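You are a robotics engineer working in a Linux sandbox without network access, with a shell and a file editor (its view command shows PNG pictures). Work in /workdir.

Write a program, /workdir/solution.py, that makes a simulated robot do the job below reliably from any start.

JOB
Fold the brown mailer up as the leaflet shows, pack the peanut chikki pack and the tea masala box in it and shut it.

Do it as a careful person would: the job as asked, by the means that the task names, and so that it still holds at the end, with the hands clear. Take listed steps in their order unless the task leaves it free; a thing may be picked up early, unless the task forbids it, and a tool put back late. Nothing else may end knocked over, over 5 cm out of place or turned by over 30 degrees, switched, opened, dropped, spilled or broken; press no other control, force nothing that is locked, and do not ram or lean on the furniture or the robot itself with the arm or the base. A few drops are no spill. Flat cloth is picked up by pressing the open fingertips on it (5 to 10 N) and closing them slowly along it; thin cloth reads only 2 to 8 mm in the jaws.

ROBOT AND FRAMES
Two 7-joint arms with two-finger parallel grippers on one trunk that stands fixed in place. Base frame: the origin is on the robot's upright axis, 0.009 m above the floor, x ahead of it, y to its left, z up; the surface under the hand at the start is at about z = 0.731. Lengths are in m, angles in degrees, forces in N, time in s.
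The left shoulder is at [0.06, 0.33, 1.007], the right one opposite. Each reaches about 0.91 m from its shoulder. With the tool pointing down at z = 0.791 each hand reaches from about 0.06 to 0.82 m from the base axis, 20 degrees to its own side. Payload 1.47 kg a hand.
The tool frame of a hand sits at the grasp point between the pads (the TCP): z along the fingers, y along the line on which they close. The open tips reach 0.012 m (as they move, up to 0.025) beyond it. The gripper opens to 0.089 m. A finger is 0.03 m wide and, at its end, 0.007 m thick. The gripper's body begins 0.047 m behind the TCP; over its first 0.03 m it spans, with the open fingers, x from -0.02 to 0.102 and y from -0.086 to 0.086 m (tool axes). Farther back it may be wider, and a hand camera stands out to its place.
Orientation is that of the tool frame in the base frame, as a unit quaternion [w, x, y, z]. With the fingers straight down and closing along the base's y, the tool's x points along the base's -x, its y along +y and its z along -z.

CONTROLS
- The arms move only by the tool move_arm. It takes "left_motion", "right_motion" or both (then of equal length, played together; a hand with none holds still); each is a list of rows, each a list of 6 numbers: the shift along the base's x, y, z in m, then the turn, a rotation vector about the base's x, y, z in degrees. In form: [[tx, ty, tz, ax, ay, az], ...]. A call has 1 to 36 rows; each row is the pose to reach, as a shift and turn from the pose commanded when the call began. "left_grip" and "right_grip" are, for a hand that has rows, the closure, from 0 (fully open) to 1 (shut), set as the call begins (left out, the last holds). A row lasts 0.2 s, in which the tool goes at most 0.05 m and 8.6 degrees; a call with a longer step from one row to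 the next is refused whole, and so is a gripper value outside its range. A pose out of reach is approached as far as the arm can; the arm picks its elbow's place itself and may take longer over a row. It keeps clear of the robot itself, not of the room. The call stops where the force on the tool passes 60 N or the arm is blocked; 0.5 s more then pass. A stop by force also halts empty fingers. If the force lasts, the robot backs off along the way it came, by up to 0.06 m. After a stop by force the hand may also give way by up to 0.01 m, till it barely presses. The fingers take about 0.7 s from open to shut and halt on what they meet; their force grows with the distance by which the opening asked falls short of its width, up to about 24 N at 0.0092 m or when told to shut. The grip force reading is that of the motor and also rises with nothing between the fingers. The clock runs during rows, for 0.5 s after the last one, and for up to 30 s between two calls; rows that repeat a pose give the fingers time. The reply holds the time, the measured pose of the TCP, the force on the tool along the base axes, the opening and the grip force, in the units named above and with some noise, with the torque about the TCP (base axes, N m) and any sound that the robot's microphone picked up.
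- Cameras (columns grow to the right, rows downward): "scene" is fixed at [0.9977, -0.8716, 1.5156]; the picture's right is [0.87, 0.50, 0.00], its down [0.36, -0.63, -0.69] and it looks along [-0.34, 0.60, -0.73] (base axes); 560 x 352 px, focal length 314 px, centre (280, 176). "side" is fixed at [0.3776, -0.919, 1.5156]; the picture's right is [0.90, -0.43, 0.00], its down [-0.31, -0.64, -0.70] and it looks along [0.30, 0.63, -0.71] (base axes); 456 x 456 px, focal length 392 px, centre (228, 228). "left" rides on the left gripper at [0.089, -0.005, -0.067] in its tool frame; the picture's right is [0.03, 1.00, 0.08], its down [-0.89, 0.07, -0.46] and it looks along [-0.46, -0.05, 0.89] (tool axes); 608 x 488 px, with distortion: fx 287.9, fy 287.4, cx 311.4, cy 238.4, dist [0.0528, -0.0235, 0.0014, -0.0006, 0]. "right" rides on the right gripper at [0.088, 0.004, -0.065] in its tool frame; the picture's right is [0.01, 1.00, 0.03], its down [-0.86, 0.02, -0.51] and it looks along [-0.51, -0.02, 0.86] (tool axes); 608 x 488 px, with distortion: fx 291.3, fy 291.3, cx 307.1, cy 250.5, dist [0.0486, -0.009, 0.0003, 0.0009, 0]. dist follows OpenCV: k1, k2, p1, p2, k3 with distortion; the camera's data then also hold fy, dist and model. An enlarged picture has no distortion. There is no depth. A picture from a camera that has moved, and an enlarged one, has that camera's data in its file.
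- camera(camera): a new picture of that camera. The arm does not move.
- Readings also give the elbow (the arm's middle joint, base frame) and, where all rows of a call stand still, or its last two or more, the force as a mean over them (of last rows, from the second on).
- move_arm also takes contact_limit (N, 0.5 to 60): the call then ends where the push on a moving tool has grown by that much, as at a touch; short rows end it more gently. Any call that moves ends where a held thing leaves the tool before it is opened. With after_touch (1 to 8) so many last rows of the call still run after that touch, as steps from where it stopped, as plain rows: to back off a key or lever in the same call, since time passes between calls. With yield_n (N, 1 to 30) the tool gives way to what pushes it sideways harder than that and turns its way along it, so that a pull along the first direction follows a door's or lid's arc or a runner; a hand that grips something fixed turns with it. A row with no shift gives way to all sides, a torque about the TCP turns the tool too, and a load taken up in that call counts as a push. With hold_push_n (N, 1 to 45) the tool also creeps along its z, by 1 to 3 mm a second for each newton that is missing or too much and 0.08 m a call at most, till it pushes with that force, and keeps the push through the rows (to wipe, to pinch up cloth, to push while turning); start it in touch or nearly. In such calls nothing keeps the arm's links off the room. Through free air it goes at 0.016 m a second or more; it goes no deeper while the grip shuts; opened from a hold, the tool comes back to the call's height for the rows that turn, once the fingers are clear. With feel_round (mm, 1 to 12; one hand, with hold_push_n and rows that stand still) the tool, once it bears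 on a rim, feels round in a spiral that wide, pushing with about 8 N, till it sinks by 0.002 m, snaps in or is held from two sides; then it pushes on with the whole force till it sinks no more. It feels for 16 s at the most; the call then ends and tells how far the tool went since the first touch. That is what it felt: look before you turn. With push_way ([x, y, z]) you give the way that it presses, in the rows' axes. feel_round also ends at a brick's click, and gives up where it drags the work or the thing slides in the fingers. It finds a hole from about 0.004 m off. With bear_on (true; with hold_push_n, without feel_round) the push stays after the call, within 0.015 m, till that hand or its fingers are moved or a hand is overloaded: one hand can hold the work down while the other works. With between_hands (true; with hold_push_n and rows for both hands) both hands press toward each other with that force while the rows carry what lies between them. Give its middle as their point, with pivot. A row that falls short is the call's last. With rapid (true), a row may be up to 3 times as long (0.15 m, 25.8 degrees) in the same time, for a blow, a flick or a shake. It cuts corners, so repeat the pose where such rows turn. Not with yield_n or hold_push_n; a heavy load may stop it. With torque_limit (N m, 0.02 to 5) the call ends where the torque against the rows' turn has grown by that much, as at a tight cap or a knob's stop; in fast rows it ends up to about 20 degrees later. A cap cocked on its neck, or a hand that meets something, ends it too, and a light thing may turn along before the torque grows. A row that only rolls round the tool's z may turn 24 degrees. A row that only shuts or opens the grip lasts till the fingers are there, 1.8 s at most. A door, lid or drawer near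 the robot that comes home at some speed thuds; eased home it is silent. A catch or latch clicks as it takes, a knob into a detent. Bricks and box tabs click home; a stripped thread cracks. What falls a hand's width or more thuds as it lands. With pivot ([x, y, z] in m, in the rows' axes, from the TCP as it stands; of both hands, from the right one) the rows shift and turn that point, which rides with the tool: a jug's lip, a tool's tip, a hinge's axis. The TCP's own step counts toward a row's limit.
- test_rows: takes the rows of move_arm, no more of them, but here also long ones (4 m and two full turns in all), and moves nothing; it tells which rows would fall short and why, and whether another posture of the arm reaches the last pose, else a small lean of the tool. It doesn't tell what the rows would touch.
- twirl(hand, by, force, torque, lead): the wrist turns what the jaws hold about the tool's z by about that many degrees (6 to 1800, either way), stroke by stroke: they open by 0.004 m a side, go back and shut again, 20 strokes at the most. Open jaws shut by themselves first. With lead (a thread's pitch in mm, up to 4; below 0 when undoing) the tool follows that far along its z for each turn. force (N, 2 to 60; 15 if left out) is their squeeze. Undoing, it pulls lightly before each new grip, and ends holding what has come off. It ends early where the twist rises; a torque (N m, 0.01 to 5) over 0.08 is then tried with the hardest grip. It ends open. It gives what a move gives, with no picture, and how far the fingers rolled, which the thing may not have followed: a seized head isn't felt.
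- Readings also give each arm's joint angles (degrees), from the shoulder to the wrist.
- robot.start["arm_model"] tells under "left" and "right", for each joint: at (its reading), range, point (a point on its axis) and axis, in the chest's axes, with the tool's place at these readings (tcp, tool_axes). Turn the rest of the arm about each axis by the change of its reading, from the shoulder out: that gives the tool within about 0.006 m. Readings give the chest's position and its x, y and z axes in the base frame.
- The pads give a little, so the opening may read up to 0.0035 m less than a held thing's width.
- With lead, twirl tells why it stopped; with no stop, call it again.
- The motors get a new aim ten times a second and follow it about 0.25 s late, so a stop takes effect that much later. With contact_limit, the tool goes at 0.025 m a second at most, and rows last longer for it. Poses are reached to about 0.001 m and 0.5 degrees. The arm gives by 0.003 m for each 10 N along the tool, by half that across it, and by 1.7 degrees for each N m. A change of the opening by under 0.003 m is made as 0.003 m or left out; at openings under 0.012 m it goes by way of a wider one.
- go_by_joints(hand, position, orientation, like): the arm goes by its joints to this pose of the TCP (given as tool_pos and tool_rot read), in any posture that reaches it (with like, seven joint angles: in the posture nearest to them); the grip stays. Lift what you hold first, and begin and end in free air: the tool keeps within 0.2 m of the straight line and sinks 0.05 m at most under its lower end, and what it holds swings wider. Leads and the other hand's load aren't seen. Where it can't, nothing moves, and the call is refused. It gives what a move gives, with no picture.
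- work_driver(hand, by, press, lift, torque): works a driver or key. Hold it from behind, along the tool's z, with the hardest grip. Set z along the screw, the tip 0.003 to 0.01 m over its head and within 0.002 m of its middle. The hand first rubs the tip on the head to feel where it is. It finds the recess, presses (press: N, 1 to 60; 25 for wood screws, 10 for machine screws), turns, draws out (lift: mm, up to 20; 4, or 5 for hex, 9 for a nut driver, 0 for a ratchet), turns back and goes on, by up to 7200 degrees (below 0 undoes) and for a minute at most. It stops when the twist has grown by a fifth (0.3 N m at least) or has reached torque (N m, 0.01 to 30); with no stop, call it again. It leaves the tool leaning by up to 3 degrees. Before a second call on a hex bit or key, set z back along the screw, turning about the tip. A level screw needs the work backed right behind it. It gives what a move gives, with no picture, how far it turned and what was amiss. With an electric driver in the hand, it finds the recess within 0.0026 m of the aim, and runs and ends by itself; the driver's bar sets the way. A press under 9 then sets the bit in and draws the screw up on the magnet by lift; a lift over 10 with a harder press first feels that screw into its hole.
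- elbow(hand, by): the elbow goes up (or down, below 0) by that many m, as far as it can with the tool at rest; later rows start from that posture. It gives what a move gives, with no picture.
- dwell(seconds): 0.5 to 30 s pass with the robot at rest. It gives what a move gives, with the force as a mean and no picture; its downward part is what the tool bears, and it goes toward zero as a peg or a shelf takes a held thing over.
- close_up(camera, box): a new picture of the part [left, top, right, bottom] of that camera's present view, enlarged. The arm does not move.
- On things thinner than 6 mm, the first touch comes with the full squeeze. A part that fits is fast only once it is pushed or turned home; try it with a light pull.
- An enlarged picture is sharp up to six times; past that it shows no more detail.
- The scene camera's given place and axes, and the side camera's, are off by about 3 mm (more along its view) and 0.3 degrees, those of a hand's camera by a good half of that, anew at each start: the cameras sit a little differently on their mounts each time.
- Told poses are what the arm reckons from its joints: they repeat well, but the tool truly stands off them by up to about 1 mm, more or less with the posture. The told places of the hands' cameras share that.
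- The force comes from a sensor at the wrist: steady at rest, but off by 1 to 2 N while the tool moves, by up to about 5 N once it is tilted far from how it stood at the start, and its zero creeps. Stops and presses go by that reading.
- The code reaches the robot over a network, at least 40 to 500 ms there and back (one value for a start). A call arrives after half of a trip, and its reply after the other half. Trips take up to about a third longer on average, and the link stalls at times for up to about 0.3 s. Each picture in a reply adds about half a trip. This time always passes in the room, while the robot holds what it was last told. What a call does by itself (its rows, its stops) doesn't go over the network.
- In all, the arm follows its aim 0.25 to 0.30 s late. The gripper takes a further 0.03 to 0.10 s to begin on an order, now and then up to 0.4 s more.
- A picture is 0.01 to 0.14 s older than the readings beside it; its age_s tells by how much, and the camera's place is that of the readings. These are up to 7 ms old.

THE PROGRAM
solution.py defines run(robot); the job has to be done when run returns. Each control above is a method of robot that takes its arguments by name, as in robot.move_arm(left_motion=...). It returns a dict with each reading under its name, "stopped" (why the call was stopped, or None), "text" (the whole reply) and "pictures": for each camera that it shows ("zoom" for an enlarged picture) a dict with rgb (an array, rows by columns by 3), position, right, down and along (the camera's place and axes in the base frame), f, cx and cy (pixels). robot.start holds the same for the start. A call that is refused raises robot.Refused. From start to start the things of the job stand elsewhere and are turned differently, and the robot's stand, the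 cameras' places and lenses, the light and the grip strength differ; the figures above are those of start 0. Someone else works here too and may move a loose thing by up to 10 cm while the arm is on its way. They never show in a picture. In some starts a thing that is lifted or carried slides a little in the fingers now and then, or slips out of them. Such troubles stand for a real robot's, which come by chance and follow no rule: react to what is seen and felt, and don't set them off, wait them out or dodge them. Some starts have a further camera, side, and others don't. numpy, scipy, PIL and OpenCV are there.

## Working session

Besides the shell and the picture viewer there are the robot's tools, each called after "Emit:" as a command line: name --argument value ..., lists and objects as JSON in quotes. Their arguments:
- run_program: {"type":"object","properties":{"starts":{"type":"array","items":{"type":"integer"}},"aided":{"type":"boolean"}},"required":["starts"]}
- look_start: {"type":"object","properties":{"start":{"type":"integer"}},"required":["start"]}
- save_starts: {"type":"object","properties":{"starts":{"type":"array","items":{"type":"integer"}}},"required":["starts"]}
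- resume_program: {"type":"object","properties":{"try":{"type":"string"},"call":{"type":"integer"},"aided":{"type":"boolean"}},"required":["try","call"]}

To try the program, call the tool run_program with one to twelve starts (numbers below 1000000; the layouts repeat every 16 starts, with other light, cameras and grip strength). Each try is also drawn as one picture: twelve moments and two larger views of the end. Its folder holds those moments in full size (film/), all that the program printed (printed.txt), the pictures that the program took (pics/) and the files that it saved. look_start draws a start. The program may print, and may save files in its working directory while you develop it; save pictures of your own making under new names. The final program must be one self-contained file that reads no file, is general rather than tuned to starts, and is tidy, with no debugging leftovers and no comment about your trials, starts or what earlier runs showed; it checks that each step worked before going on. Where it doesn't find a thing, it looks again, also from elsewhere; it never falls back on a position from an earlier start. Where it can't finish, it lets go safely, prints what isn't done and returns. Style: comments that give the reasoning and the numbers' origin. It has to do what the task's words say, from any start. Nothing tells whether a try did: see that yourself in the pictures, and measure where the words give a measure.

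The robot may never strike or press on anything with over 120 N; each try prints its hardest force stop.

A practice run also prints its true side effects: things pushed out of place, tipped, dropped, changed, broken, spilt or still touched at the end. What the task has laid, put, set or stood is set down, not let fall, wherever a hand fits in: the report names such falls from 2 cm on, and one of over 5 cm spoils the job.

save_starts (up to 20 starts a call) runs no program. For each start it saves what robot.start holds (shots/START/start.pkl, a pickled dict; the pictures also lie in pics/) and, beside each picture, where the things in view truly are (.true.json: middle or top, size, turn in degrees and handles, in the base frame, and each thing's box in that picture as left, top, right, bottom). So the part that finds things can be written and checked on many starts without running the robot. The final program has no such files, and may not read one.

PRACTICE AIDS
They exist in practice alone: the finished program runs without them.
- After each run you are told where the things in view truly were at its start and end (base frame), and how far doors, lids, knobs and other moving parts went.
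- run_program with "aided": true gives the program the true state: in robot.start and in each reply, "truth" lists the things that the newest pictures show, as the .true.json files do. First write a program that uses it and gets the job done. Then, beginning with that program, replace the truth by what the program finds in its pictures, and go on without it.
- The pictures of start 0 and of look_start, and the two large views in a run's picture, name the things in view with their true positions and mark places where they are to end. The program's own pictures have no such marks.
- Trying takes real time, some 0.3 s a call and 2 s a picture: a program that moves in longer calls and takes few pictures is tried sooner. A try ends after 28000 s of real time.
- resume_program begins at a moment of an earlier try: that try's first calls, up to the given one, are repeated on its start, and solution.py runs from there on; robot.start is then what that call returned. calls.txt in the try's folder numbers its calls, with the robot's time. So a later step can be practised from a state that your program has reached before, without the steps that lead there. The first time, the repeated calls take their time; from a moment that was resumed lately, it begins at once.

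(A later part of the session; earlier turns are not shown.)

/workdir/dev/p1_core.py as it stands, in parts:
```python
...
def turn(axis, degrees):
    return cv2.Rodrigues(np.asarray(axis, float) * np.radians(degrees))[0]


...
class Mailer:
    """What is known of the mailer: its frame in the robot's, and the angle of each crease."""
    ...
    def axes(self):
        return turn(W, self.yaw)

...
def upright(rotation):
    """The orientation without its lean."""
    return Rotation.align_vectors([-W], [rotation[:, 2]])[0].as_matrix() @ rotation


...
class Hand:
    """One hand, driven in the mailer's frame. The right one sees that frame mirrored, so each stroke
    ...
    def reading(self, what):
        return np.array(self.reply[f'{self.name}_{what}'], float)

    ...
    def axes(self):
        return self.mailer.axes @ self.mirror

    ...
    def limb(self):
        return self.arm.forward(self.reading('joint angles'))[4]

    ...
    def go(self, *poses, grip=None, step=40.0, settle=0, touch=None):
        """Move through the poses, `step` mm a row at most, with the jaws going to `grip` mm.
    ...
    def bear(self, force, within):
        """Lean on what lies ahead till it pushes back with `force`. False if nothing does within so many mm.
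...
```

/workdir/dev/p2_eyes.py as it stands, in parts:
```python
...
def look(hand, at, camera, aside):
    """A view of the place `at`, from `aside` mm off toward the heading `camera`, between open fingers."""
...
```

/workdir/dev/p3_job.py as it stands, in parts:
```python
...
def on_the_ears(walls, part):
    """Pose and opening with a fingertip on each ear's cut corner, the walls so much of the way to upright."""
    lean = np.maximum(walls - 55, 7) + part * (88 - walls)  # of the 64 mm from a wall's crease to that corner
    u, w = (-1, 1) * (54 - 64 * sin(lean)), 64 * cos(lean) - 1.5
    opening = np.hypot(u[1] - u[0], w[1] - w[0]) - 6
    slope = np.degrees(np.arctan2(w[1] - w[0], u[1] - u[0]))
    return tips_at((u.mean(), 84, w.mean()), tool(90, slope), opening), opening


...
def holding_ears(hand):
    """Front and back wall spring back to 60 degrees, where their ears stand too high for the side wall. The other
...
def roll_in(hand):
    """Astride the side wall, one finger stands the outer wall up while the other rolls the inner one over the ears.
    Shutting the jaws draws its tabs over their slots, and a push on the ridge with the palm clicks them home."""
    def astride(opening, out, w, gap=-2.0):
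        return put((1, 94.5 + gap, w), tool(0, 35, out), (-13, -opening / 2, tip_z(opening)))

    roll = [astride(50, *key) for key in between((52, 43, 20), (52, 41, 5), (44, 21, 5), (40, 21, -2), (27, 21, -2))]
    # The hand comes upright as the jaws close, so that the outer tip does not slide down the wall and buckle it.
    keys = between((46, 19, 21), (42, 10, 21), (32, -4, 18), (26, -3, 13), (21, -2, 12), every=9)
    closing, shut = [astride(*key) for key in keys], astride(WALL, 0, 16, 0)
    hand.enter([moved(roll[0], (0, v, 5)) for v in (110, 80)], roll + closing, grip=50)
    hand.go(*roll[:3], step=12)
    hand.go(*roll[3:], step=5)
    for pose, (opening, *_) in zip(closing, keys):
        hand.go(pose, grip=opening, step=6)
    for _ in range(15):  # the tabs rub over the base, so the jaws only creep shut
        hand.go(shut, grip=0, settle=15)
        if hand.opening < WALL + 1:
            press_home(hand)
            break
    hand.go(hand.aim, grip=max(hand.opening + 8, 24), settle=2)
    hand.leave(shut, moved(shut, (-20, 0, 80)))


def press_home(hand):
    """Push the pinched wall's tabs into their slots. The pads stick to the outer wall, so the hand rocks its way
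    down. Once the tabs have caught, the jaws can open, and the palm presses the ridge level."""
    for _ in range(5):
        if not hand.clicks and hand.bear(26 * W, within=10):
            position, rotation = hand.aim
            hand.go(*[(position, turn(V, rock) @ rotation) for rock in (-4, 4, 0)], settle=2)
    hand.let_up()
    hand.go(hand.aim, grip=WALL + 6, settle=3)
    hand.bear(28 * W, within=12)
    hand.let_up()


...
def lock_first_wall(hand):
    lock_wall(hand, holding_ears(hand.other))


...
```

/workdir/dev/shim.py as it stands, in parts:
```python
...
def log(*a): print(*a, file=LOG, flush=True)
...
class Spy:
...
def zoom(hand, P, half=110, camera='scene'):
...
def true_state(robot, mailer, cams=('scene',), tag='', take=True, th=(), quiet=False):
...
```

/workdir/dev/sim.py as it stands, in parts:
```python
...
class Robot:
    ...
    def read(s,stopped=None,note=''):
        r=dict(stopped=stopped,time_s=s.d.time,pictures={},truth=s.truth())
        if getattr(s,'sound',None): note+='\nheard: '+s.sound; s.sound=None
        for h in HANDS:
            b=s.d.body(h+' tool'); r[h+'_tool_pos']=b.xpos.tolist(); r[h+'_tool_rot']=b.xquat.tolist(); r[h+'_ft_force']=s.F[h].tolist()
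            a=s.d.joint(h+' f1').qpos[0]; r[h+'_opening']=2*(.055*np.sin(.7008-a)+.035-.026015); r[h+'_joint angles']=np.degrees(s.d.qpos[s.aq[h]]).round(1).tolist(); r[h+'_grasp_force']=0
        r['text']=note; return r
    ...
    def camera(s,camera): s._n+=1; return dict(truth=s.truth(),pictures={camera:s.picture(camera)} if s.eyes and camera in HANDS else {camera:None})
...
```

```bash
cd /workdir; cat dev/exp7.py; cat dev/mk.sh; sed -n 358,372p runs/061_start142/calls.txt | cut -c1-200; sed -n 338,346p runs/061_start133/calls.txt | cut -c1-200
```

```text
CASES = {126: ((571.1, -1.7, 741), -3.7, 1, (-2.1, -1.5, -0.7)), 117: ((598.6, -7.7, 748.8), -.4, 0, (-.1, -3.2, -.8))}
def run(robot):
    global DIGITS; DIGITS = 1
    robot = Spy(robot); robot.verbose = 2
    mailer = Mailer(); hands = Hand(robot, mailer, 'left'), Hand(robot, mailer, 'right'); hands[0].other, hands[1].other = hands[::-1]
    mailer.origin[:], mailer.yaw, h, F = CASES[117 if robot.start['left_opening'] > .006 else 126]
    hand = hands[h]; hand.zero = hand.reading('ft_force') - hand.axes @ F
    robot.verbose = 0
    def T(tag):
        th = true_state(robot, mailer, take=False, quiet=True); o, t, i = [th[hand.own(n)]['now'] for n in ('left outer wall', 'left wall top', 'left inner wall')]
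        log(tag, hand.position, 'F', hand.force, 'o%.1f g%.0f' % (hand.opening, hand.reading('grasp_force')), o, t, i, 'tab v %.2f' % (93 + 63 * cos(o) + 7.3 * cos(o + t) + 64 * cos(o + t + i)), 'clicks', hand.clicks)
    def astride(opening, out, w, gap=-2.0):
        return put((1, 94.5 + gap, w), tool(0, 35, out), (-13, -opening / 2, tip_z(opening)))
    hand.zero = hand.reading('ft_force')
    hand.bear(5 * W, within=10); T('5')
    for f in (10, 15, 20, 25, 30, 36, 44):
        for k in range(2): hand.shift(-.9 * hand.give() @ (f * W - hand.force), settle=3)
        T('   %d' % f)
        if hand.clicks: break
        hand.go(hand.aim, settle=15); T('   wait')
        if hand.clicks: break
    hand.go(hand.aim, settle=15); T('   wait')
    hand.let_up(); T('up')
CASE = 126
cd /workdir; cat dev/p1_core.py $(ls dev/p2_eyes.py 2>/dev/null) dev/p3_job.py dev/shim.py dev/armmodel.py ${1:-dev/exp.py} > solution.py; python3 -m py_compile solution.py
358 856.4 s move_arm
359 857.5 s move_arm
360 859.3 s move_arm
361 863.5 s move_arm
362 865.8 s move_arm
363 867.5 s move_arm
364 869.4 s move_arm
365 871.3 s move_arm
366 873.2 s move_arm
367 874.8 s move_arm
368 876.2 s move_arm
369 878.5 s move_arm
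370 879.6 s move_arm
371 880.7 s move_arm
372 882.4 s move_arm
338 739.8 s move_arm
339 743.7 s move_arm
340 745.7 s move_arm
341 747.0 s move_arm
342 748.7 s move_arm
343 750.0 s move_arm
344 751.0 s move_arm
345 753.1 s move_arm
346 754.0 s move_arm
```

```bash
cd /workdir; cat > dev/exp8.py <<'E'
def run(robot):
    global DIGITS; DIGITS = 1
    robot = Spy(robot); robot.verbose = 0
    mailer = Mailer(); hands = Hand(robot, mailer, 'left'), Hand(robot, mailer, 'right'); hands[0].other, hands[1].other = hands[::-1]
    mailer.origin[:], mailer.yaw = (573.7, -2.3, 741.9), -1.3
    hand = hands[1]; hand.zero = hand.reading('ft_force') - hand.axes @ (-2.4, -.5, 29)
    def T(tag):
        hand.other.reply = hand.reply
        log(tag, hand.position, 'F', hand.force, 'T', hand.reading('wrist_torque'), 'o%.1f' % hand.opening, '| holder', hand.other.position, hand.other.force, 'o%.1f' % hand.other.opening)
        true_state(robot, mailer, ('scene',), take=False)
    T('start')
    zoom(hand, (-30, 90, 50), 70); zoom(hand, (-30, 90, 50), 70, 'side'); robot.camera(camera='left'); robot.camera(camera='right')
    position, rotation = hand.aim
    for rock in (-2, -4, -2, 0, 2, 4, 2, 0, -4, 4, 0):
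        try: hand.go((position, turn(V, rock) @ rotation), settle=2)
        except Failed as e: log('FAILED', e); T('stop'); break
        T('rock %d' % rock)
E
sh dev/mk.sh dev/exp8.py
```

```text
(no output)
```

Emit:
resume_program --try "061_start142" --call 367 --aided true

```text
start 142: the program ran to its end; ended at 901 s after 28 calls; force stops 0; side effects: parcel left front ear is still touched; parcel left back ear is still touched; parcel right side is still touched; parcel right roll is still touched; parcel right inner is still touched; picture: runs/062_start142/film.png
truly, at the start (base frame, m): brown mailer middle [0.576, 0.008, 0.743], turned -89.0 degrees; peanut chikki pack middle [0.544, 0.288, 0.75], turned -70.0 degrees; brown mailer inside top [0.58, 0.008, 0.745], turned -89.0 degrees; tea masala box middle [0.619, -0.283, 0.751], turned -91.0 degrees; brown mailer left front ear middle [0.49, 0.12, 0.743], turned to -0.0 degrees (shut 90.0, open 0.0); brown mailer left inner wall middle [0.572, 0.202, 0.743], turned to 0.0 degrees (shut 90.0, open 0.0); brown mailer left wall top middle [0.572, 0.168, 0.743], turned to 0.0 degrees (shut 90.0, open 0.0); brown mailer left outer wall middle [0.573, 0.133, 0.743], turned to -0.0 degrees (shut 90.0, open 0.0); brown mailer right front ear middle [0.495, -0.108, 0.743], turned to -0.0 degrees (shut 90.0, open 0.0); brown mailer front wall middle [0.491, 0.006, 0.743], turned to 0.0 degrees (shut 90.0, open 0.0); brown mailer right wall top middle [0.58, -0.152, 0.743], turned to 0.0 degrees (shut 90.0, open 0.0); brown mailer right inner wall middle [0.581, -0.186, 0.743], turned to 0.0 degrees (shut 90.0, open 0.0); brown mailer right outer wall middle [0.58, -0.117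, 0.743], turned to -0.0 degrees (shut 90.0, open 0.0); brown mailer left back ear middle [0.658, 0.124, 0.743], turned to 0.0 degrees (shut 90.0, open 0.0); brown mailer right back ear middle [0.663, -0.103, 0.743], turned to 0.0 degrees (shut 90.0, open 0.0); brown mailer back wall middle [0.662, 0.01, 0.743], turned to -0.0 degrees (shut 90.0, open 0.0)
truly, at the end (base frame, m): brown mailer middle [0.573, -0.005, 0.743], turned -92.0 degrees; peanut chikki pack middle [0.657, 0.282, 0.75], turned -64.0 degrees; brown mailer inside top [0.577, -0.005, 0.745], turned -92.0 degrees; tea masala box middle [0.654, -0.299, 0.751], turned -93.0 degrees; brown mailer right inner wall middle [0.57, -0.092, 0.775], turned to 90.4 degrees (shut 90.0, open 0.0); brown mailer right outer wall middle [0.57, -0.098, 0.775], turned to 89.6 degrees (shut 90.0, open 0.0); brown mailer left front ear middle [0.542, 0.086, 0.776], turned to 90.0 degrees (shut 90.0, open 0.0); brown mailer right wall top middle [0.57, -0.095, 0.806], turned to 90.0 degrees (shut 90.0, open 0.0); brown mailer right back ear middle [0.602, -0.096, 0.774], turned to 89.5 degrees (shut 90.0, open 0.0); brown mailer left back ear middle [0.607, 0.085, 0.774], turned to 89.8 degrees (shut 90.0, open 0.0); brown mailer left outer wall middle [0.576, 0.12, 0.744], turned to 0.3 degrees (shut 90.0, open 0.0); brown mailer left wall top middle [0.577, 0.155, 0.744], turned to -0.0 degrees (shut 90.0, open 0.0); brown mailer right lid wing middle [0.63, -0.111, 0.859], turned to 0.0 degrees (shut 90.0, open 0.0); brown mailer front wall middle [0.515, -0.003, 0.774], turned to 83.9 degrees (shut 90.0, open 0.0); brown mailer back wall middle [0.628, -0.006, 0.775], turned to 87.5 degrees (shut 90.0, open 0.0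); brown mailer left inner wall middle [0.578, 0.189, 0.744], turned to -0.0 degrees (shut 90.0, open 0.0)
truly, parts that move: brown mailer left front ear turns from 90 (shut) to 0 (open) degrees: -0 at the start, -0 to 155.3 on the way, 90 at the end; brown mailer left inner wall turns from 90 (shut) to 0 (open) degrees: 0 at the start, 0 to 0 on the way, -0 at the end; brown mailer left wall top turns from 90 (shut) to 0 (open) degrees: 0 at the start, 0 to 0 on the way, -0 at the end; brown mailer left outer wall turns from 90 (shut) to 0 (open) degrees: -0 at the start, -0 to 0.9 on the way, 0.3 at the end; brown mailer right front ear turns from 90 (shut) to 0 (open) degrees: -0 at the start, -0 to 162.3 on the way, 89.5 at the end; brown mailer front wall turns from 90 (shut) to 0 (open) degrees: 0 at the start, 0 to 130.7 on the way, 83.9 at the end; brown mailer right wall top turns from 90 (shut) to 0 (open) degrees: 0 at the start, 0 to 90 on the way, 90 at the end; brown mailer right inner wall turns from 90 (shut) to 0 (open) degrees: 0 at the start, 0 to 111.3 on the way, 90.4 at the end
```

```bash
cd /workdir; cut -c1-170 runs/062_start142/log.txt; ls runs/062_start142/pics | grep png | tr '\n' ' '
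```

```text
start [-2.4 90.6 38.3] F [-2.4 -0.5 29. ] T [-0.2  2.3 -0. ] o9.7 | holder [-8.9 90.  32.4] [-1.8  2.3 28.8] o3.3
  TRUTH  #2 bw=87.0 fw=82.7 riw=99.4 row=89.7 rwt=81.0 | [572.2  -2.8 741.9] -1.5
rock -2 [-2.7 91.8 38.8] F [-5.2 -8.7 13. ] T [0.1 0.9 0.2] o9.7 | holder [-9.2 88.7 32.8] [ 0.8 -1.1 28.7] o3.3
  TRUTH  #9 bw=87.3 fw=83.4 riw=96.0 row=89.6 rwt=84.5 | [572.4  -4.  741.9] -1.7
rock -4 [-1.6 91.8 40. ] F [-6.  -0.1 24.6] T [-0.2  2.6 -0. ] o9.7 | holder [-9.4 88.5 33.2] [ 1.  -1.4 24.8] o3.3
  TRUTH  #11 bw=88.3 fw=84.1 riw=94.6 row=89.6 rwt=85.8 | [572.9  -4.1 741.9] -1.4
rock -2 [-1.1 91.5 39.3] F [ 1.1  2.1 28.9] T [-0.1  1.   0.3] o9.7 | holder [-8.8 88.9 32.2] [ 5.  -2.9 26.9] o3.3
  TRUTH  #13 bw=88.4 fw=84.2 riw=94.2 row=89.7 rwt=86.3 | [573.4  -3.8 741.9] -1.1
rock 0 [-0.3 91.5 38.3] F [ 1.8  2.3 27.1] T [-0.2 -0.3  0.2] o9.7 | holder [-8.7 89.  31.8] [ 9.3 -5.5 27.8] o3.3
  TRUTH  #15 bw=87.7 fw=83.7 riw=93.9 row=89.9 rwt=86.6 | [573.2  -3.6 741.9] -1.0
rock 2 [-0.  91.4 37.9] F [-2.6  3.8 24.1] T [-0.2 -0.7  0. ] o9.7 | holder [-8.7 89.2 31.8] [ 9.  -4.5 26.8] o3.3
  TRUTH  #17 bw=87.4 fw=83.5 riw=93.4 row=89.8 rwt=87.1 | [573.3  -3.5 741.9] -0.9
rock 4 [ 0.5 91.1 37.9] F [-4.6  5.  23.8] T [-0.2 -0.9  0.2] o9.7 | holder [-8.7 89.3 31.8] [ 6.7 -3.2 27.2] o3.3
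  TRUTH  #19 bw=87.4 fw=83.5 riw=93.3 row=90.0 rwt=87.2 | [573.3  -3.5 741.9] -0.9
rock 2 [ 0.4 91.3 37.6] F [ 1.4  2.7 25.6] T [-0.2  0.1  0.2] o9.7 | holder [-8.7 89.4 31.8] [ 5.8 -2.4 26.8] o3.3
  TRUTH  #21 bw=87.3 fw=83.5 riw=93.2 row=89.7 rwt=87.2 | [573.3  -3.4 741.9] -0.9
rock 0 [-0.7 91.6 37.6] F [13.4 -5.3 29. ] T [-0.3 -0.3 -0.5] o9.7 | holder [-9.  89.3 32.5] [ 5.8 -3.4 26.3] o3.3
  TRUTH  #23 bw=87.3 fw=83.7 riw=93.0 row=89.5 rwt=87.4 | [572.8  -3.8 741.9] -1.2
rock -4 [-3.1 92.7 39.8] F [-7.3 -4.1 21.6] T [-0.7  2.3 -0.2] o9.9 | holder [-9.4 88.7 33.9] [ 0.2 -0.4 26.5] o3.3
  TRUTH  #25 bw=88.0 fw=84.3 riw=92.0 row=89.5 rwt=88.4 | [571.9  -4.6 741.9] -2.0
rock 4 [-0.6 92.1 37.9] F [-6.9  6.1 24.5] T [-0.2 -0.9  0.1] o9.7 | holder [-7.8 88.7 31.8] [ 7.1 -2.9 25.2] o3.3
  TRUTH  #27 bw=87.5 fw=83.9 riw=91.2 row=90.1 rwt=89.2 | [572.7  -4.8 741.9] -1.6
rock 0 [-1.  92.3 37.3] F [ 7.6 -2.  31.6] T [-0.7  0.8 -0.3] o9.7 | holder [-7.9 88.7 31.9] [ 6.1 -2.5 25.9] o3.3
  TRUTH  #29 bw=87.5 fw=83.9 riw=90.6 row=89.6 rwt=89.8 | [572.7  -4.7 741.9] -1.6
420_scene.png 421_zoom.png 422_side.png 423_zoom.png 424_left.png 425_right.png 427_scene.png 429_scene.png 431_scene.png 433_scene.png 435_scene.png 437_scene.png 439_scene.png 441_scene.png 443_scene.png 445_scene.png 447_scene.png 
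```

```bash
cd /workdir; python3 - <<'E'
from PIL import Image
d='runs/062_start142/pics/'
fs=['421_zoom.png','423_zoom.png','424_left.png','425_right.png']
ims=[Image.open(d+f).convert('RGB').resize((500,400)) for f in fs]
W=Image.new('RGB',(1000,800))
for i,m in enumerate(ims): W.paste(m,((i%2)*500,(i//2)*400))
W.save('dev/a.png')
E
```

```text
(no output)
```

View /workdir/dev/a.png

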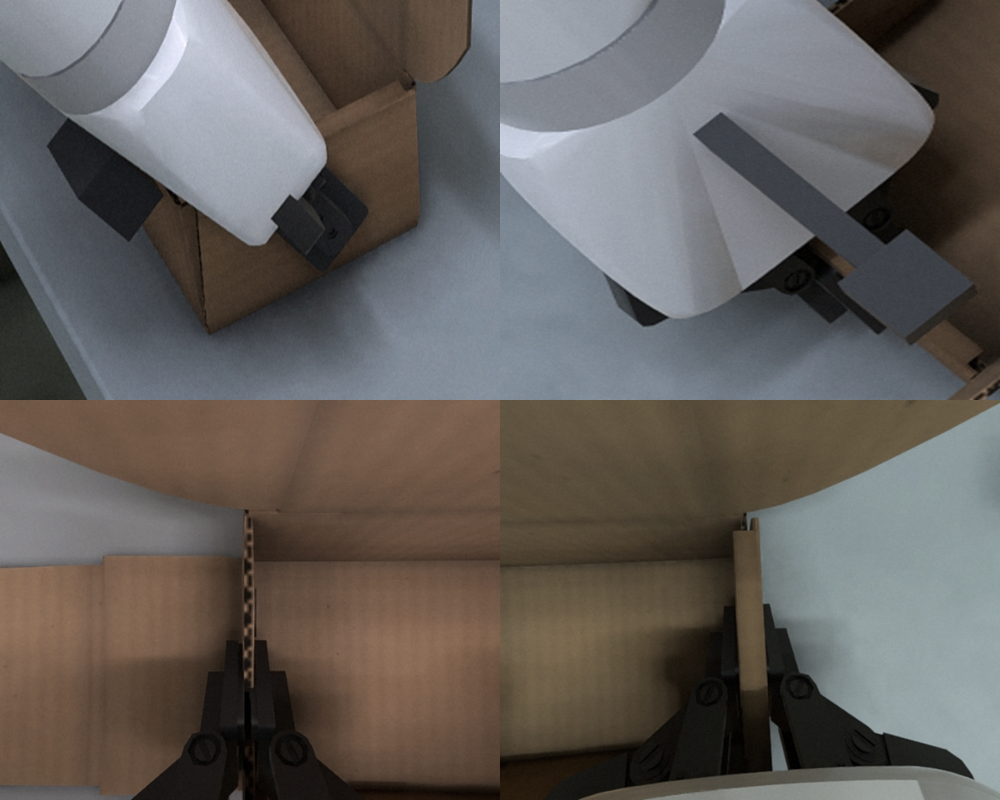

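```bash
cd /workdir; cat dev/exp6.py; cp dev/p3_job.py dev/p3_job_v61.py
```

```text
def run(robot):
    global DIGITS; DIGITS = 1
    robot = Spy(robot); robot.verbose = 1
    mailer = Mailer(); hands = Hand(robot, mailer, 'left'), Hand(robot, mailer, 'right'); hands[0].other, hands[1].other = hands[::-1]
    mailer.origin[2] = 0; mailer.folds.update({'back wall': 61, 'front wall': 63}); true_state(robot, mailer, ('scene', 'left', 'right'))
    hand = hands[int(mailer.folds['right outer wall'] > 20)]
    def T(*a):
        th = true_state(robot, mailer, ('scene', 'left', 'right'), take=False)
    globals()['see_mailer'] = T
    _ph = press_home
    def ph(h): T(); _ph(h); T()
    globals()['press_home'] = ph
    lock_first_wall(hand); T()
```

```bash
cd /workdir; python3 - <<'E'
p='dev/p3_job.py'; s=open(p).read()
s=s.replace('''    """Pose and opening with a fingertip on each ear's cut corner, the walls so much of the way to upright."""
    lean = np.maximum(walls - 55, 7) + part * (88 - walls)  # of the 64 mm from a wall's crease to that corner
''','''    """Pose and opening with a fingertip on each ear's cut corner, front and back wall so much of the way to upright."""
    lean = np.maximum(walls - 55, 7) + part * ((92, 89) - walls)  # of the 64 mm from a wall's crease to that corner
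''')
s=s.replace('''        if not hand.clicks and hand.bear(26 * W, within=10):
            position, rotation = hand.aim
            hand.go(*[(position, turn(V, rock) @ rotation) for rock in (-4, 4, 0)], settle=2)
''','''        if not hand.clicks and hand.bear(26 * W, within=10) and not hand.clicks:
            position, rotation = hand.aim
            hand.go((position, turn(V, 7) @ rotation), hand.aim, settle=2)
''')
open(p,'w').write(s)
E
cat > dev/exp6.py <<'E'
def run(robot):
    global DIGITS; DIGITS = 1
    robot = Spy(robot); robot.verbose = 1
    mailer = Mailer(); hands = Hand(robot, mailer, 'left'), Hand(robot, mailer, 'right'); hands[0].other, hands[1].other = hands[::-1]
    mailer.origin[2] = 0; mailer.folds.update({'back wall': 61, 'front wall': 63}); true_state(robot, mailer, ('scene', 'left', 'right'))
    hand = hands[int(mailer.folds['right outer wall'] > 20)]
    def T(*a):
        th = true_state(robot, mailer, ('scene',), take=False)
    def S(h, *a): look(h, mailer.origin + 20 * U, 115, 160); T()
    globals()['see_mailer'] = S
    _go = Hand.go
    def go(h, *a, **k):
        r = _go(h, *a, **k); by = sys._getframe(1).f_code.co_name
        if by == 'press_home' or sys._getframe(3).f_code.co_name == '_b' and sys._getframe(4).f_code.co_name == 'press_home': log('     torque', by, h.axes.T @ h.reading('wrist_torque'), h.position, h.clicks)
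        if by == 'press_home' or by == 'pinch': T()
        if by == 'roll_in' and 30 < h.opening < 34:
            D = np.linalg.norm(h.limb()[:, None] - h.other.limb(), axis=2); i, j = np.unravel_index(D.argmin(), D.shape)
            log('   GAP', D.min(), i, j, h.limb()[[0, 5]].ravel(), h.other.limb()[[0, 5]].ravel(), h.reading('joint angles'), h.other.reading('joint angles'), np.round(h.dbg[1]), h.dbg[0], np.round(h.other.dbg[1]))
        return r
    Hand.go = go
    lock_first_wall(hand); T()
E
sh dev/mk.sh dev/exp6.py; sed -n 320,326p runs/061_start142/calls.txt
```

```text
320 781.6 s go_by_joints
321 783.1 s move_arm
322 783.5 s camera
323 784.5 s close_up
324 786.9 s go_by_joints
325 789.4 s move_arm
326 794.3 s move_arm
```

Emit:
resume_program --try "061_start142" --call 323 --aided true

```text
start 142: the program crashed; ended at 1093 s after 165 calls; force stops 0; side effects: none; picture: runs/063_start142/film.png
truly, at the start (base frame, m): brown mailer middle [0.576, 0.008, 0.743], turned -89.0 degrees; peanut chikki pack middle [0.544, 0.288, 0.75], turned -70.0 degrees; brown mailer inside top [0.58, 0.008, 0.745], turned -89.0 degrees; tea masala box middle [0.619, -0.283, 0.751], turned -91.0 degrees; brown mailer left front ear middle [0.49, 0.12, 0.743], turned to -0.0 degrees (shut 90.0, open 0.0); brown mailer left inner wall middle [0.572, 0.202, 0.743], turned to 0.0 degrees (shut 90.0, open 0.0); brown mailer left wall top middle [0.572, 0.168, 0.743], turned to 0.0 degrees (shut 90.0, open 0.0); brown mailer left outer wall middle [0.573, 0.133, 0.743], turned to -0.0 degrees (shut 90.0, open 0.0); brown mailer right front ear middle [0.495, -0.108, 0.743], turned to -0.0 degrees (shut 90.0, open 0.0); brown mailer front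 wall middle [0.491, 0.006, 0.743], turned to 0.0 degrees (shut 90.0, open 0.0); brown mailer right wall top middle [0.58, -0.152, 0.743], turned to 0.0 degrees (shut 90.0, open 0.0); brown mailer right inner wall middle [0.581, -0.186, 0.743], turned to 0.0 degrees (shut 90.0, open 0.0); brown mailer right outer wall middle [0.58, -0.117, 0.743], turned to -0.0 degrees (shut 90.0, open 0.0); brown mailer left back ear middle [0.658, 0.124, 0.743], turned to 0.0 degrees (shut 90.0, open 0.0); brown mailer right back ear middle [0.663, -0.103, 0.743], turned to 0.0 degrees (shut 90.0, open 0.0); brown mailer back wall middle [0.662, 0.01, 0.743], turned to -0.0 degrees (shut 90.0, open 0.0)
truly, at the end (base frame, m): brown mailer middle [0.574, -0.003, 0.743], turned -91.0 degrees; peanut chikki pack middle [0.657, 0.282, 0.75], turned -64.0 degrees; brown mailer inside top [0.578, -0.003, 0.745], turned -91.0 degrees; tea masala box middle [0.654, -0.299, 0.751], turned -93.0 degrees; brown mailer left lid wing middle [0.633, 0.101, 0.859], turned to 1.5 degrees (shut 90.0, open 0.0); brown mailer right lid wing middle [0.63, -0.109, 0.859], turned to 0.2 degrees (shut 90.0, open 0.0); brown mailer right wall top middle [0.572, -0.093, 0.806], turned to 93.4 degrees (shut 90.0, open 0.0); brown mailer left inner wall middle [0.577, 0.191, 0.743], turned to -0.0 degrees (shut 90.0, open 0.0); brown mailer right front ear middle [0.542, -0.092, 0.774], turned to 89.6 degrees (shut 90.0, open 0.0); brown mailer left front ear middle [0.545, 0.088, 0.774], turned to 89.8 degrees (shut 90.0, open 0.0); brown mailer left wall top middle [0.577, 0.157, 0.743], turned to -0.1 degrees (shut 90.0, open 0.0); brown mailer right outer wall middle [0.572, -0.096, 0.775], turned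 to 89.6 degrees (shut 90.0, open 0.0); brown mailer right inner wall middle [0.572, -0.089, 0.775], turned to 85.9 degrees (shut 90.0, open 0.0); brown mailer left outer wall middle [0.576, 0.122, 0.743], turned to 0.1 degrees (shut 90.0, open 0.0); brown mailer left back ear middle [0.607, 0.087, 0.774], turned to 89.6 degrees (shut 90.0, open 0.0); brown mailer right back ear middle [0.603, -0.093, 0.774], turned to 89.6 degrees (shut 90.0, open 0.0)
truly, parts that move: brown mailer left front ear turns from 90 (shut) to 0 (open) degrees: -0 at the start, -0 to 155.3 on the way, 89.8 at the end; brown mailer left inner wall turns from 90 (shut) to 0 (open) degrees: 0 at the start, 0 to 0 on the way, -0 at the end; brown mailer left wall top turns from 90 (shut) to 0 (open) degrees: 0 at the start, -0.1 to 0 on the way, -0.1 at the end; brown mailer left outer wall turns from 90 (shut) to 0 (open) degrees: -0 at the start, -0 to 0.7 on the way, 0.1 at the end; brown mailer right front ear turns from 90 (shut) to 0 (open) degrees: -0 at the start, -0 to 162.3 on the way, 89.6 at the end; brown mailer front wall turns from 90 (shut) to 0 (open) degrees: 0 at the start, 0 to 130.7 on the way, 89.6 at the end; brown mailer right wall top turns from 90 (shut) to 0 (open) degrees: 0 at the start, 0 to 99 on the way, 93.4 at the end; brown mailer right inner wall turns from 90 (shut) to 0 (open) degrees: 0 at the start, 0 to 107.1 on the way, 85.9 at the end
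Traceback (most recent call last):
  File "solution.py", line 1513, in run
    lock_first_wall(hand); T()
    ~~~~~~~~~~~~~~~^^^^^^
  File "solution.py", line 1134, in lock_first_wall
    lock_wall(hand, holding_ears(hand.other))
    ~~~~~~~~~^^^^^^^^^^^^^^^^^^^^^^^^^^^^^^^^
  File "solution.py", line 1130, in lock_wall
    raise Failed('the tabs did not click')
<run_path>.Failed: the tabs did not click
```

```bash
cd /workdir; grep "TRUTH\|torque\|GAP\|NOTE #\|click" runs/063_start142/log.txt | cut -c1-330
```

```text
  TRUTH  #4 riw=13.0 row=56.1 rwt=33.5 | [573.9  -3.  741.6] -1.3
  TRUTH  #22 fw=85.7 riw=13.0 row=56.1 rwt=33.5 | [574.   -2.7 741.6] -1.0
  TRUTH  #29 bw=87.7 fw=86.5 llw=1.6 | [572.9  -2.9 741.6] -1.4
   GAP 85.02735675577146 5 6 [ 206.8 -152.9 1195.8  434.8   13.6  987.1] [ 233.2  276.2 1242.9  452.6  163.3  993. ] [ 53.5  40.7 -13.9  99.9 132.2 -24.8 -93.5] [ 14.5  27.5   9.4 121.1 -94.9  15.4 111. ] [-67. -45.  63. 130.  40.  78.  -5.] 21.58205044381569 [ 15. -14.  -5. 131.  -1.  63.  10.]
     torque shift [-0.3  0.  -0.1] [-2.2 89.4 46.3] 0
     torque shift [-0.2  1.2 -0.1] [-2.3 89.4 45.5] 0
     torque press_home [-0.2 -0.  -0.2] [-1.7 89.4 44.4] 0
  TRUTH  #46 bw=87.4 fw=86.9 riw=100.2 row=89.7 rwt=80.2 | [573.1  -2.2 741.6] -1.3
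     torque press_home [-0.3 -0.1  0.1] [-1.6 89.3 43.2] 0
  TRUTH  #48 bw=87.6 fw=87.1 riw=99.2 row=89.7 rwt=81.2 | [573.1  -2.2 741.6] -1.3
     torque shift [-0.1  0.6 -0. ] [-1.8 89.3 42.7] 0
     torque press_home [-0.1  0.2 -0.1] [-1.4 89.5 41.6] 0
  TRUTH  #51 bw=87.7 fw=87.3 riw=98.0 row=89.7 rwt=82.4 | [573.1  -2.2 741.6] -1.3
     torque shift [-0.   0.9 -0.1] [-1.5 89.5 41.2] 0
     torque press_home [-0.1 -0.1 -0.2] [-1.1 89.5 40.2] 0
  TRUTH  #54 bw=87.7 fw=87.4 riw=96.5 row=89.6 rwt=83.9 | [573.1  -2.2 741.6] -1.3
     torque press_home [-0.2  0.1  0.1] [-0.9 89.6 39.2] 0
  TRUTH  #56 bw=87.7 fw=87.5 riw=95.1 row=89.6 rwt=85.3 | [573.1  -2.4 741.6] -1.4
     torque press_home [0.  0.1 0. ] [ 0.4 90.  40.8] 0
  TRUTH  #59 bw=87.7 fw=87.6 riw=94.3 row=89.6 rwt=86.1 | [573.1  -2.4 741.6] -1.4
     torque shift [-0.2 -1.1 -0.3] [-1.3 90.7 37.8] 0
     torque shift [ 0.1 -0.9  0. ] [-0.8 89.4 37.1] 0
   GAP 84.35536448994317 5 6 [ 207.6 -153.1 1195.3  433.8   13.6  984.7] [ 233.2  276.2 1242.9  452.6  163.3  993. ] [ 53.2  40.8 -13.4 100.1 131.2 -24.8 -92.7] [ 14.5  27.5   9.4 121.1 -94.9  15.4 111. ] [-67. -45.  63. 130.  40.  78.  -5.] 21.58205044381569 [ 15. -14.  -5. 131.  -1.  63.  10.]
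     torque shift [-0.1 -0.2  0.1] [-2.7 89.5 41.3] 0
     torque shift [-0.2 -0.1  0.1] [-2.8 89.5 41.1] 0
     torque press_home [-0.2 -0.5  0.1] [-2.5 89.6 40. ] 0
  TRUTH  #80 bw=87.8 fw=87.9 riw=88.7 row=89.6 rwt=91.8 | [573.9  -2.4 741.6] -1.2
     torque shift [-0.1  0.4 -0. ] [-2.7 89.5 39.5] 0
     torque press_home [-0.2  0.9  0.2] [-2.4 89.3 38.4] 0
  TRUTH  #83 bw=87.6 fw=87.9 riw=87.4 row=89.6 rwt=93.1 | [573.9  -2.4 741.6] -1.2
     torque press_home [-0.3 -0.9 -0. ] [-2.4 89.6 37.7] 0
  TRUTH  #85 bw=87.6 fw=87.9 riw=86.5 row=89.6 rwt=93.9 | [573.2  -2.6 741.6] -1.4
     torque press_home [-0.4 -1.8 -0. ] [-2.8 89.8 37.5] 0
  TRUTH  #87 bw=87.7 fw=88.1 riw=85.9 row=89.6 rwt=94.6 | [573.   -2.8 741.6] -1.6
     torque press_home [-0.6 -2.1 -0.7] [-4.6 91.3 37.5] 0
  TRUTH  #89 bw=87.8 fw=88.2 riw=85.6 row=89.5 rwt=94.9 | [572.   -4.1 741.6] -2.3
     torque press_home [0.  0.1 0. ] [-2.2 90.8 38. ] 0
  TRUTH  #92 bw=87.9 fw=88.3 riw=86.5 row=89.6 rwt=92.9 | [573.1  -3.2 741.6] -1.3
     torque shift [ 0.1 -1.3  0.2] [-1.7 87.1 37. ] 0
   GAP 83.36076052665463 5 6 [ 208.3 -153.2 1194.9  434.2   14.7  985. ] [ 233.2  276.2 1242.9  452.6  163.3  993. ] [ 53.   40.9 -13.1  99.8 131.2 -25.1 -92.7] [ 14.5  27.5   9.4 121.1 -94.9  15.4 111. ] [-67. -45.  63. 130.  40.  78.  -5.] 21.58205044381569 [ 15. -14.  -5. 131.  -1.  63.  10.]
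     torque shift [-0.4 -0.2  0.1] [-3.2 89.5 41.1] 0
     torque shift [-0.2  0.2  0.4] [-3.3 89.4 40.6] 0
     torque press_home [-0.1 -0.1  0.3] [-2.9 89.5 39.7] 0
  TRUTH  #112 bw=87.8 fw=88.5 riw=86.2 row=89.7 rwt=94.3 | [573.2  -2.3 741.6] -1.2
     torque press_home [-0.1  0.8 -0.2] [-2.9 89.5 38.5] 0
  TRUTH  #114 bw=87.6 fw=88.4 riw=85.8 row=89.6 rwt=94.7 | [573.1  -2.3 741.6] -1.3
     torque shift [-0.3 -1.4  0.1] [-3.2 89.6 38.2] 0
     torque press_home [-0.5  0.9 -0.2] [-2.5 89.6 37.6] 0
  TRUTH  #117 bw=87.6 fw=88.5 riw=85.6 row=89.6 rwt=94.9 | [573.1  -2.4 741.6] -1.4
     torque shift [-0.1 -0.4 -0.3] [-3.7 89.8 37.6] 0
     torque press_home [-1.1 -1.3 -1.1] [-3.7 90.2 37.4] 0
  TRUTH  #120 bw=87.5 fw=88.6 riw=85.6 row=89.6 rwt=94.9 | [572.7  -3.2 741.6] -1.7
     torque shift [-0.1 -1.4  0.1] [-3.5 90.2 37.2] 0
     torque press_home [-0.2 -2.4  0.3] [-3.7 89.9 37.4] 0
  TRUTH  #123 bw=87.9 fw=88.8 riw=86.0 row=89.9 rwt=94.5 | [572.3  -3.3 741.6] -1.8
     torque press_home [0. 0. 0.] [-2.9 89.5 37.9] 0
  TRUTH  #126 bw=88.3 fw=89.1 riw=86.4 row=90.3 rwt=92.9 | [572.7  -2.7 741.6] -1.6
     torque shift [ 0.1 -1.2  0.1] [-3.2 88.3 37.2] 0
   GAP 85.27723452815626 5 6 [ 208.1 -153.5 1195.4  436.2   13.1  986.9] [ 233.2  276.2 1242.9  452.6  163.3  993. ] [ 53.1  40.8 -13.6  99.7 132.4 -24.8 -93.9] [ 14.5  27.5   9.4 121.1 -94.9  15.4 111. ] [-67. -45.  63. 130.  40.  78.  -5.] 21.58205044381569 [ 15. -14.  -5. 131.  -1.  63.  10.]
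     torque shift [-0.1 -0.3  0. ] [-3.  89.1 40.9] 0
     torque shift [-0.2 -0.1  0. ] [-3.  89.1 40.7] 0
     torque press_home [-0.  -0.2 -0.1] [-3.  89.4 39.8] 0
  TRUTH  #146 bw=88.1 fw=89.2 riw=87.7 row=89.6 rwt=92.8 | [572.6  -2.2 741.6] -1.4
     torque shift [-0.1  0.6  0.1] [-3.1 89.4 39.3] 0
     torque press_home [-0.2 -0.5 -0.2] [-2.2 89.3 38.7] 0
  TRUTH  #149 bw=87.8 fw=89.1 riw=86.8 row=89.6 rwt=93.7 | [572.6  -2.2 741.6] -1.4
     torque press_home [-0.3 -0.1 -0.2] [-2.  89.5 37.5] 0
  TRUTH  #151 bw=87.7 fw=89.1 riw=85.9 row=89.7 rwt=94.6 | [572.2  -2.3 741.6] -1.5
     torque shift [-0.2 -0.2 -0.9] [-2.5 89.6 37.4] 0
     torque press_home [ 0.1 -1.2 -0.1] [-2.1 89.7 37. ] 0
  TRUTH  #154 bw=87.8 fw=89.3 riw=85.5 row=89.6 rwt=94.9 | [572.   -2.4 741.6] -1.8
     torque press_home [ 0.2 -1.9  0.5] [-3.1 92.7 37.5] 0
  TRUTH  #156 bw=88.0 fw=89.4 riw=85.9 row=89.8 rwt=94.6 | [571.7  -6.2 741.6] -2.0
     torque press_home [0. 0. 0.] [-3.1 93.2 38.3] 0
  TRUTH  #159 bw=88.2 fw=89.5 riw=86.5 row=89.7 rwt=92.8 | [571.7  -5.5 741.6] -2.0
     torque shift [ 0.1 -1.4  0.2] [-3.3 90.9 36.7] 0
```

```bash
cd /workdir; python3 - <<'E'
p='dev/p3_job.py'; s=open(p).read()
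s=s.replace("(32, -4, 18), (26, -3, 13), (21, -2, 12), every=9)","(32, -2, 18), (26, -2, 13), (21, -2, 12), every=9)")
open(p,'w').write(s)
p='dev/exp6.py'; s=open(p).read()
s=s.replace("        if by == 'press_home' or by == 'pinch': T()\n","")
s=s.replace("log('   GAP', D.min(), i, j, h.limb()[[0, 5]].ravel(), h.other.limb()[[0, 5]].ravel(), h.reading('joint angles'), h.other.reading('joint angles'), np.round(h.dbg[1]), h.dbg[0], np.round(h.other.dbg[1]))","log('   GAP', D.min(), i, j)")
s=s.replace("    lock_first_wall(hand); T()","    with holding_ears(hand.other): roll_in(hand)\n    T()")
open(p,'w').write(s)
E
sh dev/mk.sh dev/exp6.py; grep -n "roll_in" runs/063_start142/log.txt | head -12 | cut -c1-150
```

```text
22:#33  go<roll_in r [ -1.2 105.4  76.8] F [0.  1.2 0.6] o49.5  
23:#34  go<roll_in r [-1.4 83.2 54.8] F [ 0.3  2.1 -0.3] o50.4  
24:#35  go<roll_in r [-1.4 80.7 53.3] F [0.6 4.4 0.4] o45.5  
25:#36  go<roll_in r [-1.7 77.2 51.6] F [0.6 3.5 0.3] o42.5  
26:#37  go<roll_in r [-2.1 77.1 49. ] F [1.6 4.6 2.9] o36.1  
27:#38  go<roll_in r [-2.  77.5 47. ] F [0.1 5.9 4. ] o32.3 ['NOTE gap 85'] 
29:#39  go<roll_in r [-1.4 79.6 46.1] F [-1.2  5.4 10.9] o27.9 ['NOTE gap 92'] 
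30:#40  go<roll_in r [-1.4 81.1 46.3] F [0.4 4.  9.5] o24.0 ['NOTE gap 98'] 
31:#41  go<roll_in r [-2.3 87.1 46.9] F [ 0.2 -0.8  5.8] o14.3 ['NOTE gap 111'] 
32:#42  go<roll_in r [-2.  89.3 46.7] F [-0.4  1.9  4.1] o9.2 ['NOTE gap 111'] 
66:#63  go<roll_in r [ 2.4 87.7 40.2] F [ 0.2  0.9 -0.3] o24.4 ['NOTE gap 111'] 
70:#68  go<roll_in r [ -1.1 105.1  76.4] F [-0.  -0.4  0.1] o50.4  
```

Emit:
resume_program --try "061_start142" --call 323 --aided true

```text
start 142: the program ran to its end; ended at 892 s after 55 calls; force stops 0; side effects: none; picture: runs/064_start142/film.png
truly, at the start (base frame, m): brown mailer middle [0.576, 0.008, 0.743], turned -89.0 degrees; peanut chikki pack middle [0.544, 0.288, 0.75], turned -70.0 degrees; brown mailer inside top [0.58, 0.008, 0.745], turned -89.0 degrees; tea masala box middle [0.619, -0.283, 0.751], turned -91.0 degrees; brown mailer left front ear middle [0.49, 0.12, 0.743], turned to -0.0 degrees (shut 90.0, open 0.0); brown mailer left inner wall middle [0.572, 0.202, 0.743], turned to 0.0 degrees (shut 90.0, open 0.0); brown mailer left wall top middle [0.572, 0.168, 0.743], turned to 0.0 degrees (shut 90.0, open 0.0); brown mailer left outer wall middle [0.573, 0.133, 0.743], turned to -0.0 degrees (shut 90.0, open 0.0); brown mailer right front ear middle [0.495, -0.108, 0.743], turned to -0.0 degrees (shut 90.0, open 0.0); brown mailer front wall middle [0.491, 0.006, 0.743], turned to 0.0 degrees (shut 90.0, open 0.0); brown mailer right wall top middle [0.58, -0.152, 0.743], turned to 0.0 degrees (shut 90.0, open 0.0); brown mailer right inner wall middle [0.581, -0.186, 0.743], turned to 0.0 degrees (shut 90.0, open 0.0); brown mailer right outer wall middle [0.58, -0.117, 0.743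], turned to -0.0 degrees (shut 90.0, open 0.0); brown mailer left back ear middle [0.658, 0.124, 0.743], turned to 0.0 degrees (shut 90.0, open 0.0); brown mailer right back ear middle [0.663, -0.103, 0.743], turned to 0.0 degrees (shut 90.0, open 0.0); brown mailer back wall middle [0.662, 0.01, 0.743], turned to -0.0 degrees (shut 90.0, open 0.0)
truly, at the end (base frame, m): brown mailer middle [0.575, -0.002, 0.743], turned -91.0 degrees; peanut chikki pack middle [0.657, 0.282, 0.75], turned -64.0 degrees; brown mailer inside top [0.579, -0.002, 0.745], turned -91.0 degrees; tea masala box middle [0.654, -0.299, 0.751], turned -93.0 degrees; brown mailer left lid wing middle [0.634, 0.102, 0.859], turned to 1.5 degrees (shut 90.0, open 0.0); brown mailer right lid wing middle [0.63, -0.108, 0.859], turned to 0.3 degrees (shut 90.0, open 0.0); brown mailer left inner wall middle [0.58, 0.192, 0.744], turned to -0.0 degrees (shut 90.0, open 0.0); brown mailer right wall top middle [0.573, -0.092, 0.806], turned to 91.2 degrees (shut 90.0, open 0.0); brown mailer left front ear middle [0.547, 0.089, 0.773], turned to 90.0 degrees (shut 90.0, open 0.0); brown mailer right front ear middle [0.543, -0.091, 0.773], turned to 89.5 degrees (shut 90.0, open 0.0); brown mailer left wall top middle [0.579, 0.158, 0.744], turned to -0.0 degrees (shut 90.0, open 0.0); brown mailer right outer wall middle [0.573, -0.095, 0.775], turned to 89.6 degrees (shut 90.0, open 0.0); brown mailer right inner wall middle [0.573, -0.088, 0.775], turned to 88.2 degrees (shut 90.0, open 0.0); brown mailer left outer wall middle [0.578, 0.123, 0.743], turned to 0.3 degrees (shut 90.0, open 0.0); brown mailer left back ear middle [0.608, 0.088, 0.774], turned to 89.7 degrees (shut 90.0, open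 0.0); brown mailer right back ear middle [0.604, -0.092, 0.774], turned to 89.5 degrees (shut 90.0, open 0.0)
truly, parts that move: brown mailer left front ear turns from 90 (shut) to 0 (open) degrees: -0 at the start, -0 to 90.7 on the way, 90 at the end; brown mailer left inner wall turns from 90 (shut) to 0 (open) degrees: 0 at the start, 0 to 0 on the way, -0 at the end; brown mailer left wall top turns from 90 (shut) to 0 (open) degrees: 0 at the start, 0 to 0 on the way, -0 at the end; brown mailer left outer wall turns from 90 (shut) to 0 (open) degrees: -0 at the start, -0 to 0.8 on the way, 0.3 at the end; brown mailer right front ear turns from 90 (shut) to 0 (open) degrees: -0 at the start, -0 to 96 on the way, 89.5 at the end; brown mailer front wall turns from 90 (shut) to 0 (open) degrees: 0 at the start, 0 to 90.2 on the way, 90.2 at the end; brown mailer right wall top turns from 90 (shut) to 0 (open) degrees: 0 at the start, 0 to 99.1 on the way, 91.2 at the end; brown mailer right inner wall turns from 90 (shut) to 0 (open) degrees: 0 at the start, 0 to 110.1 on the way, 88.2 at the end
```

```bash
cd /workdir; grep "TRUTH\|torque\|GAP\|NOTE #\|click\|roll_in" runs/064_start142/log.txt | cut -c1-130
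```

```text
  TRUTH  #4 riw=13.0 row=56.1 rwt=33.5 | [573.9  -3.  741.6] -1.3
  TRUTH  #27 bw=87.4 fw=88.8 llw=1.6 | [573.2  -2.9 741.6] -1.5
#31  go<roll_in r [ -1.3 105.3  77.3] F [0.3 1.  0.5] o49.9  
#32  go<roll_in r [-1.5 83.5 54.9] F [ 0.8  2.6 -0.1] o50.8  
#33  go<roll_in r [-1.2 80.7 53.3] F [0.8 4.3 0.3] o45.5  
#34  go<roll_in r [-1.4 77.7 51.5] F [0.4 3.5 0.8] o41.6  
  NOTE #35 'stopped in row 1 (right hand): the held thing left the tool ['stopped in row 1 (right hand): the held thing left the t
#37  go<roll_in r [-1.9 76.7 48.8] F [-0.5  0.   0.8] o36.7  
#38  go<roll_in r [-1.9 76.8 45.7] F [0.8 1.5 1.2] o32.3  
   GAP 126.42083535956871 5 6
#39  go<roll_in r [-1.7 79.6 44.4] F [1.  1.2 2.5] o27.3  
#40  go<roll_in r [-2.8 80.8 40.4] F [ 0.5 -1.8  0.9] o24.4  
#41  go<roll_in r [-3.3 89.4 42.5] F [-1.  -1.6 -0.9] o9.2  
     torque shift [-0.2 -0.5  0.1] [-3.1 89.7 40.5] 0
     torque shift [-0.2 -0.9  0.2] [-3.1 89.7 40. ] 0
     torque shift [-0.3 -0.1 -0.1] [-3.  89.9 39.6] 0
#45  go<press_home r [-2.8 89.7 38.3] F [ 3.2  1.3 24.4] o9.7 ['heard: click, click'] 
     torque press_home [-0.1 -0.3 -0.1] [-2.8 89.7 38.3] 2
     torque press_home [ 0.  0. -0.] [-2.9 89.  39. ] 2
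     torque shift [-0.  -0.8 -0. ] [-3.2 89.2 37.2] 2
     torque shift [-0.1 -0.9 -0.1] [-3.2 89.2 36.9] 2
#51  go<roll_in r [-3.4 89.3 38. ] F [0.9 1.1 2.7] o24.4  
  TRUTH  #56 riw=88.2 row=89.6 rwt=91.2 | [575.1  -1.8 741.6] -1.3
```

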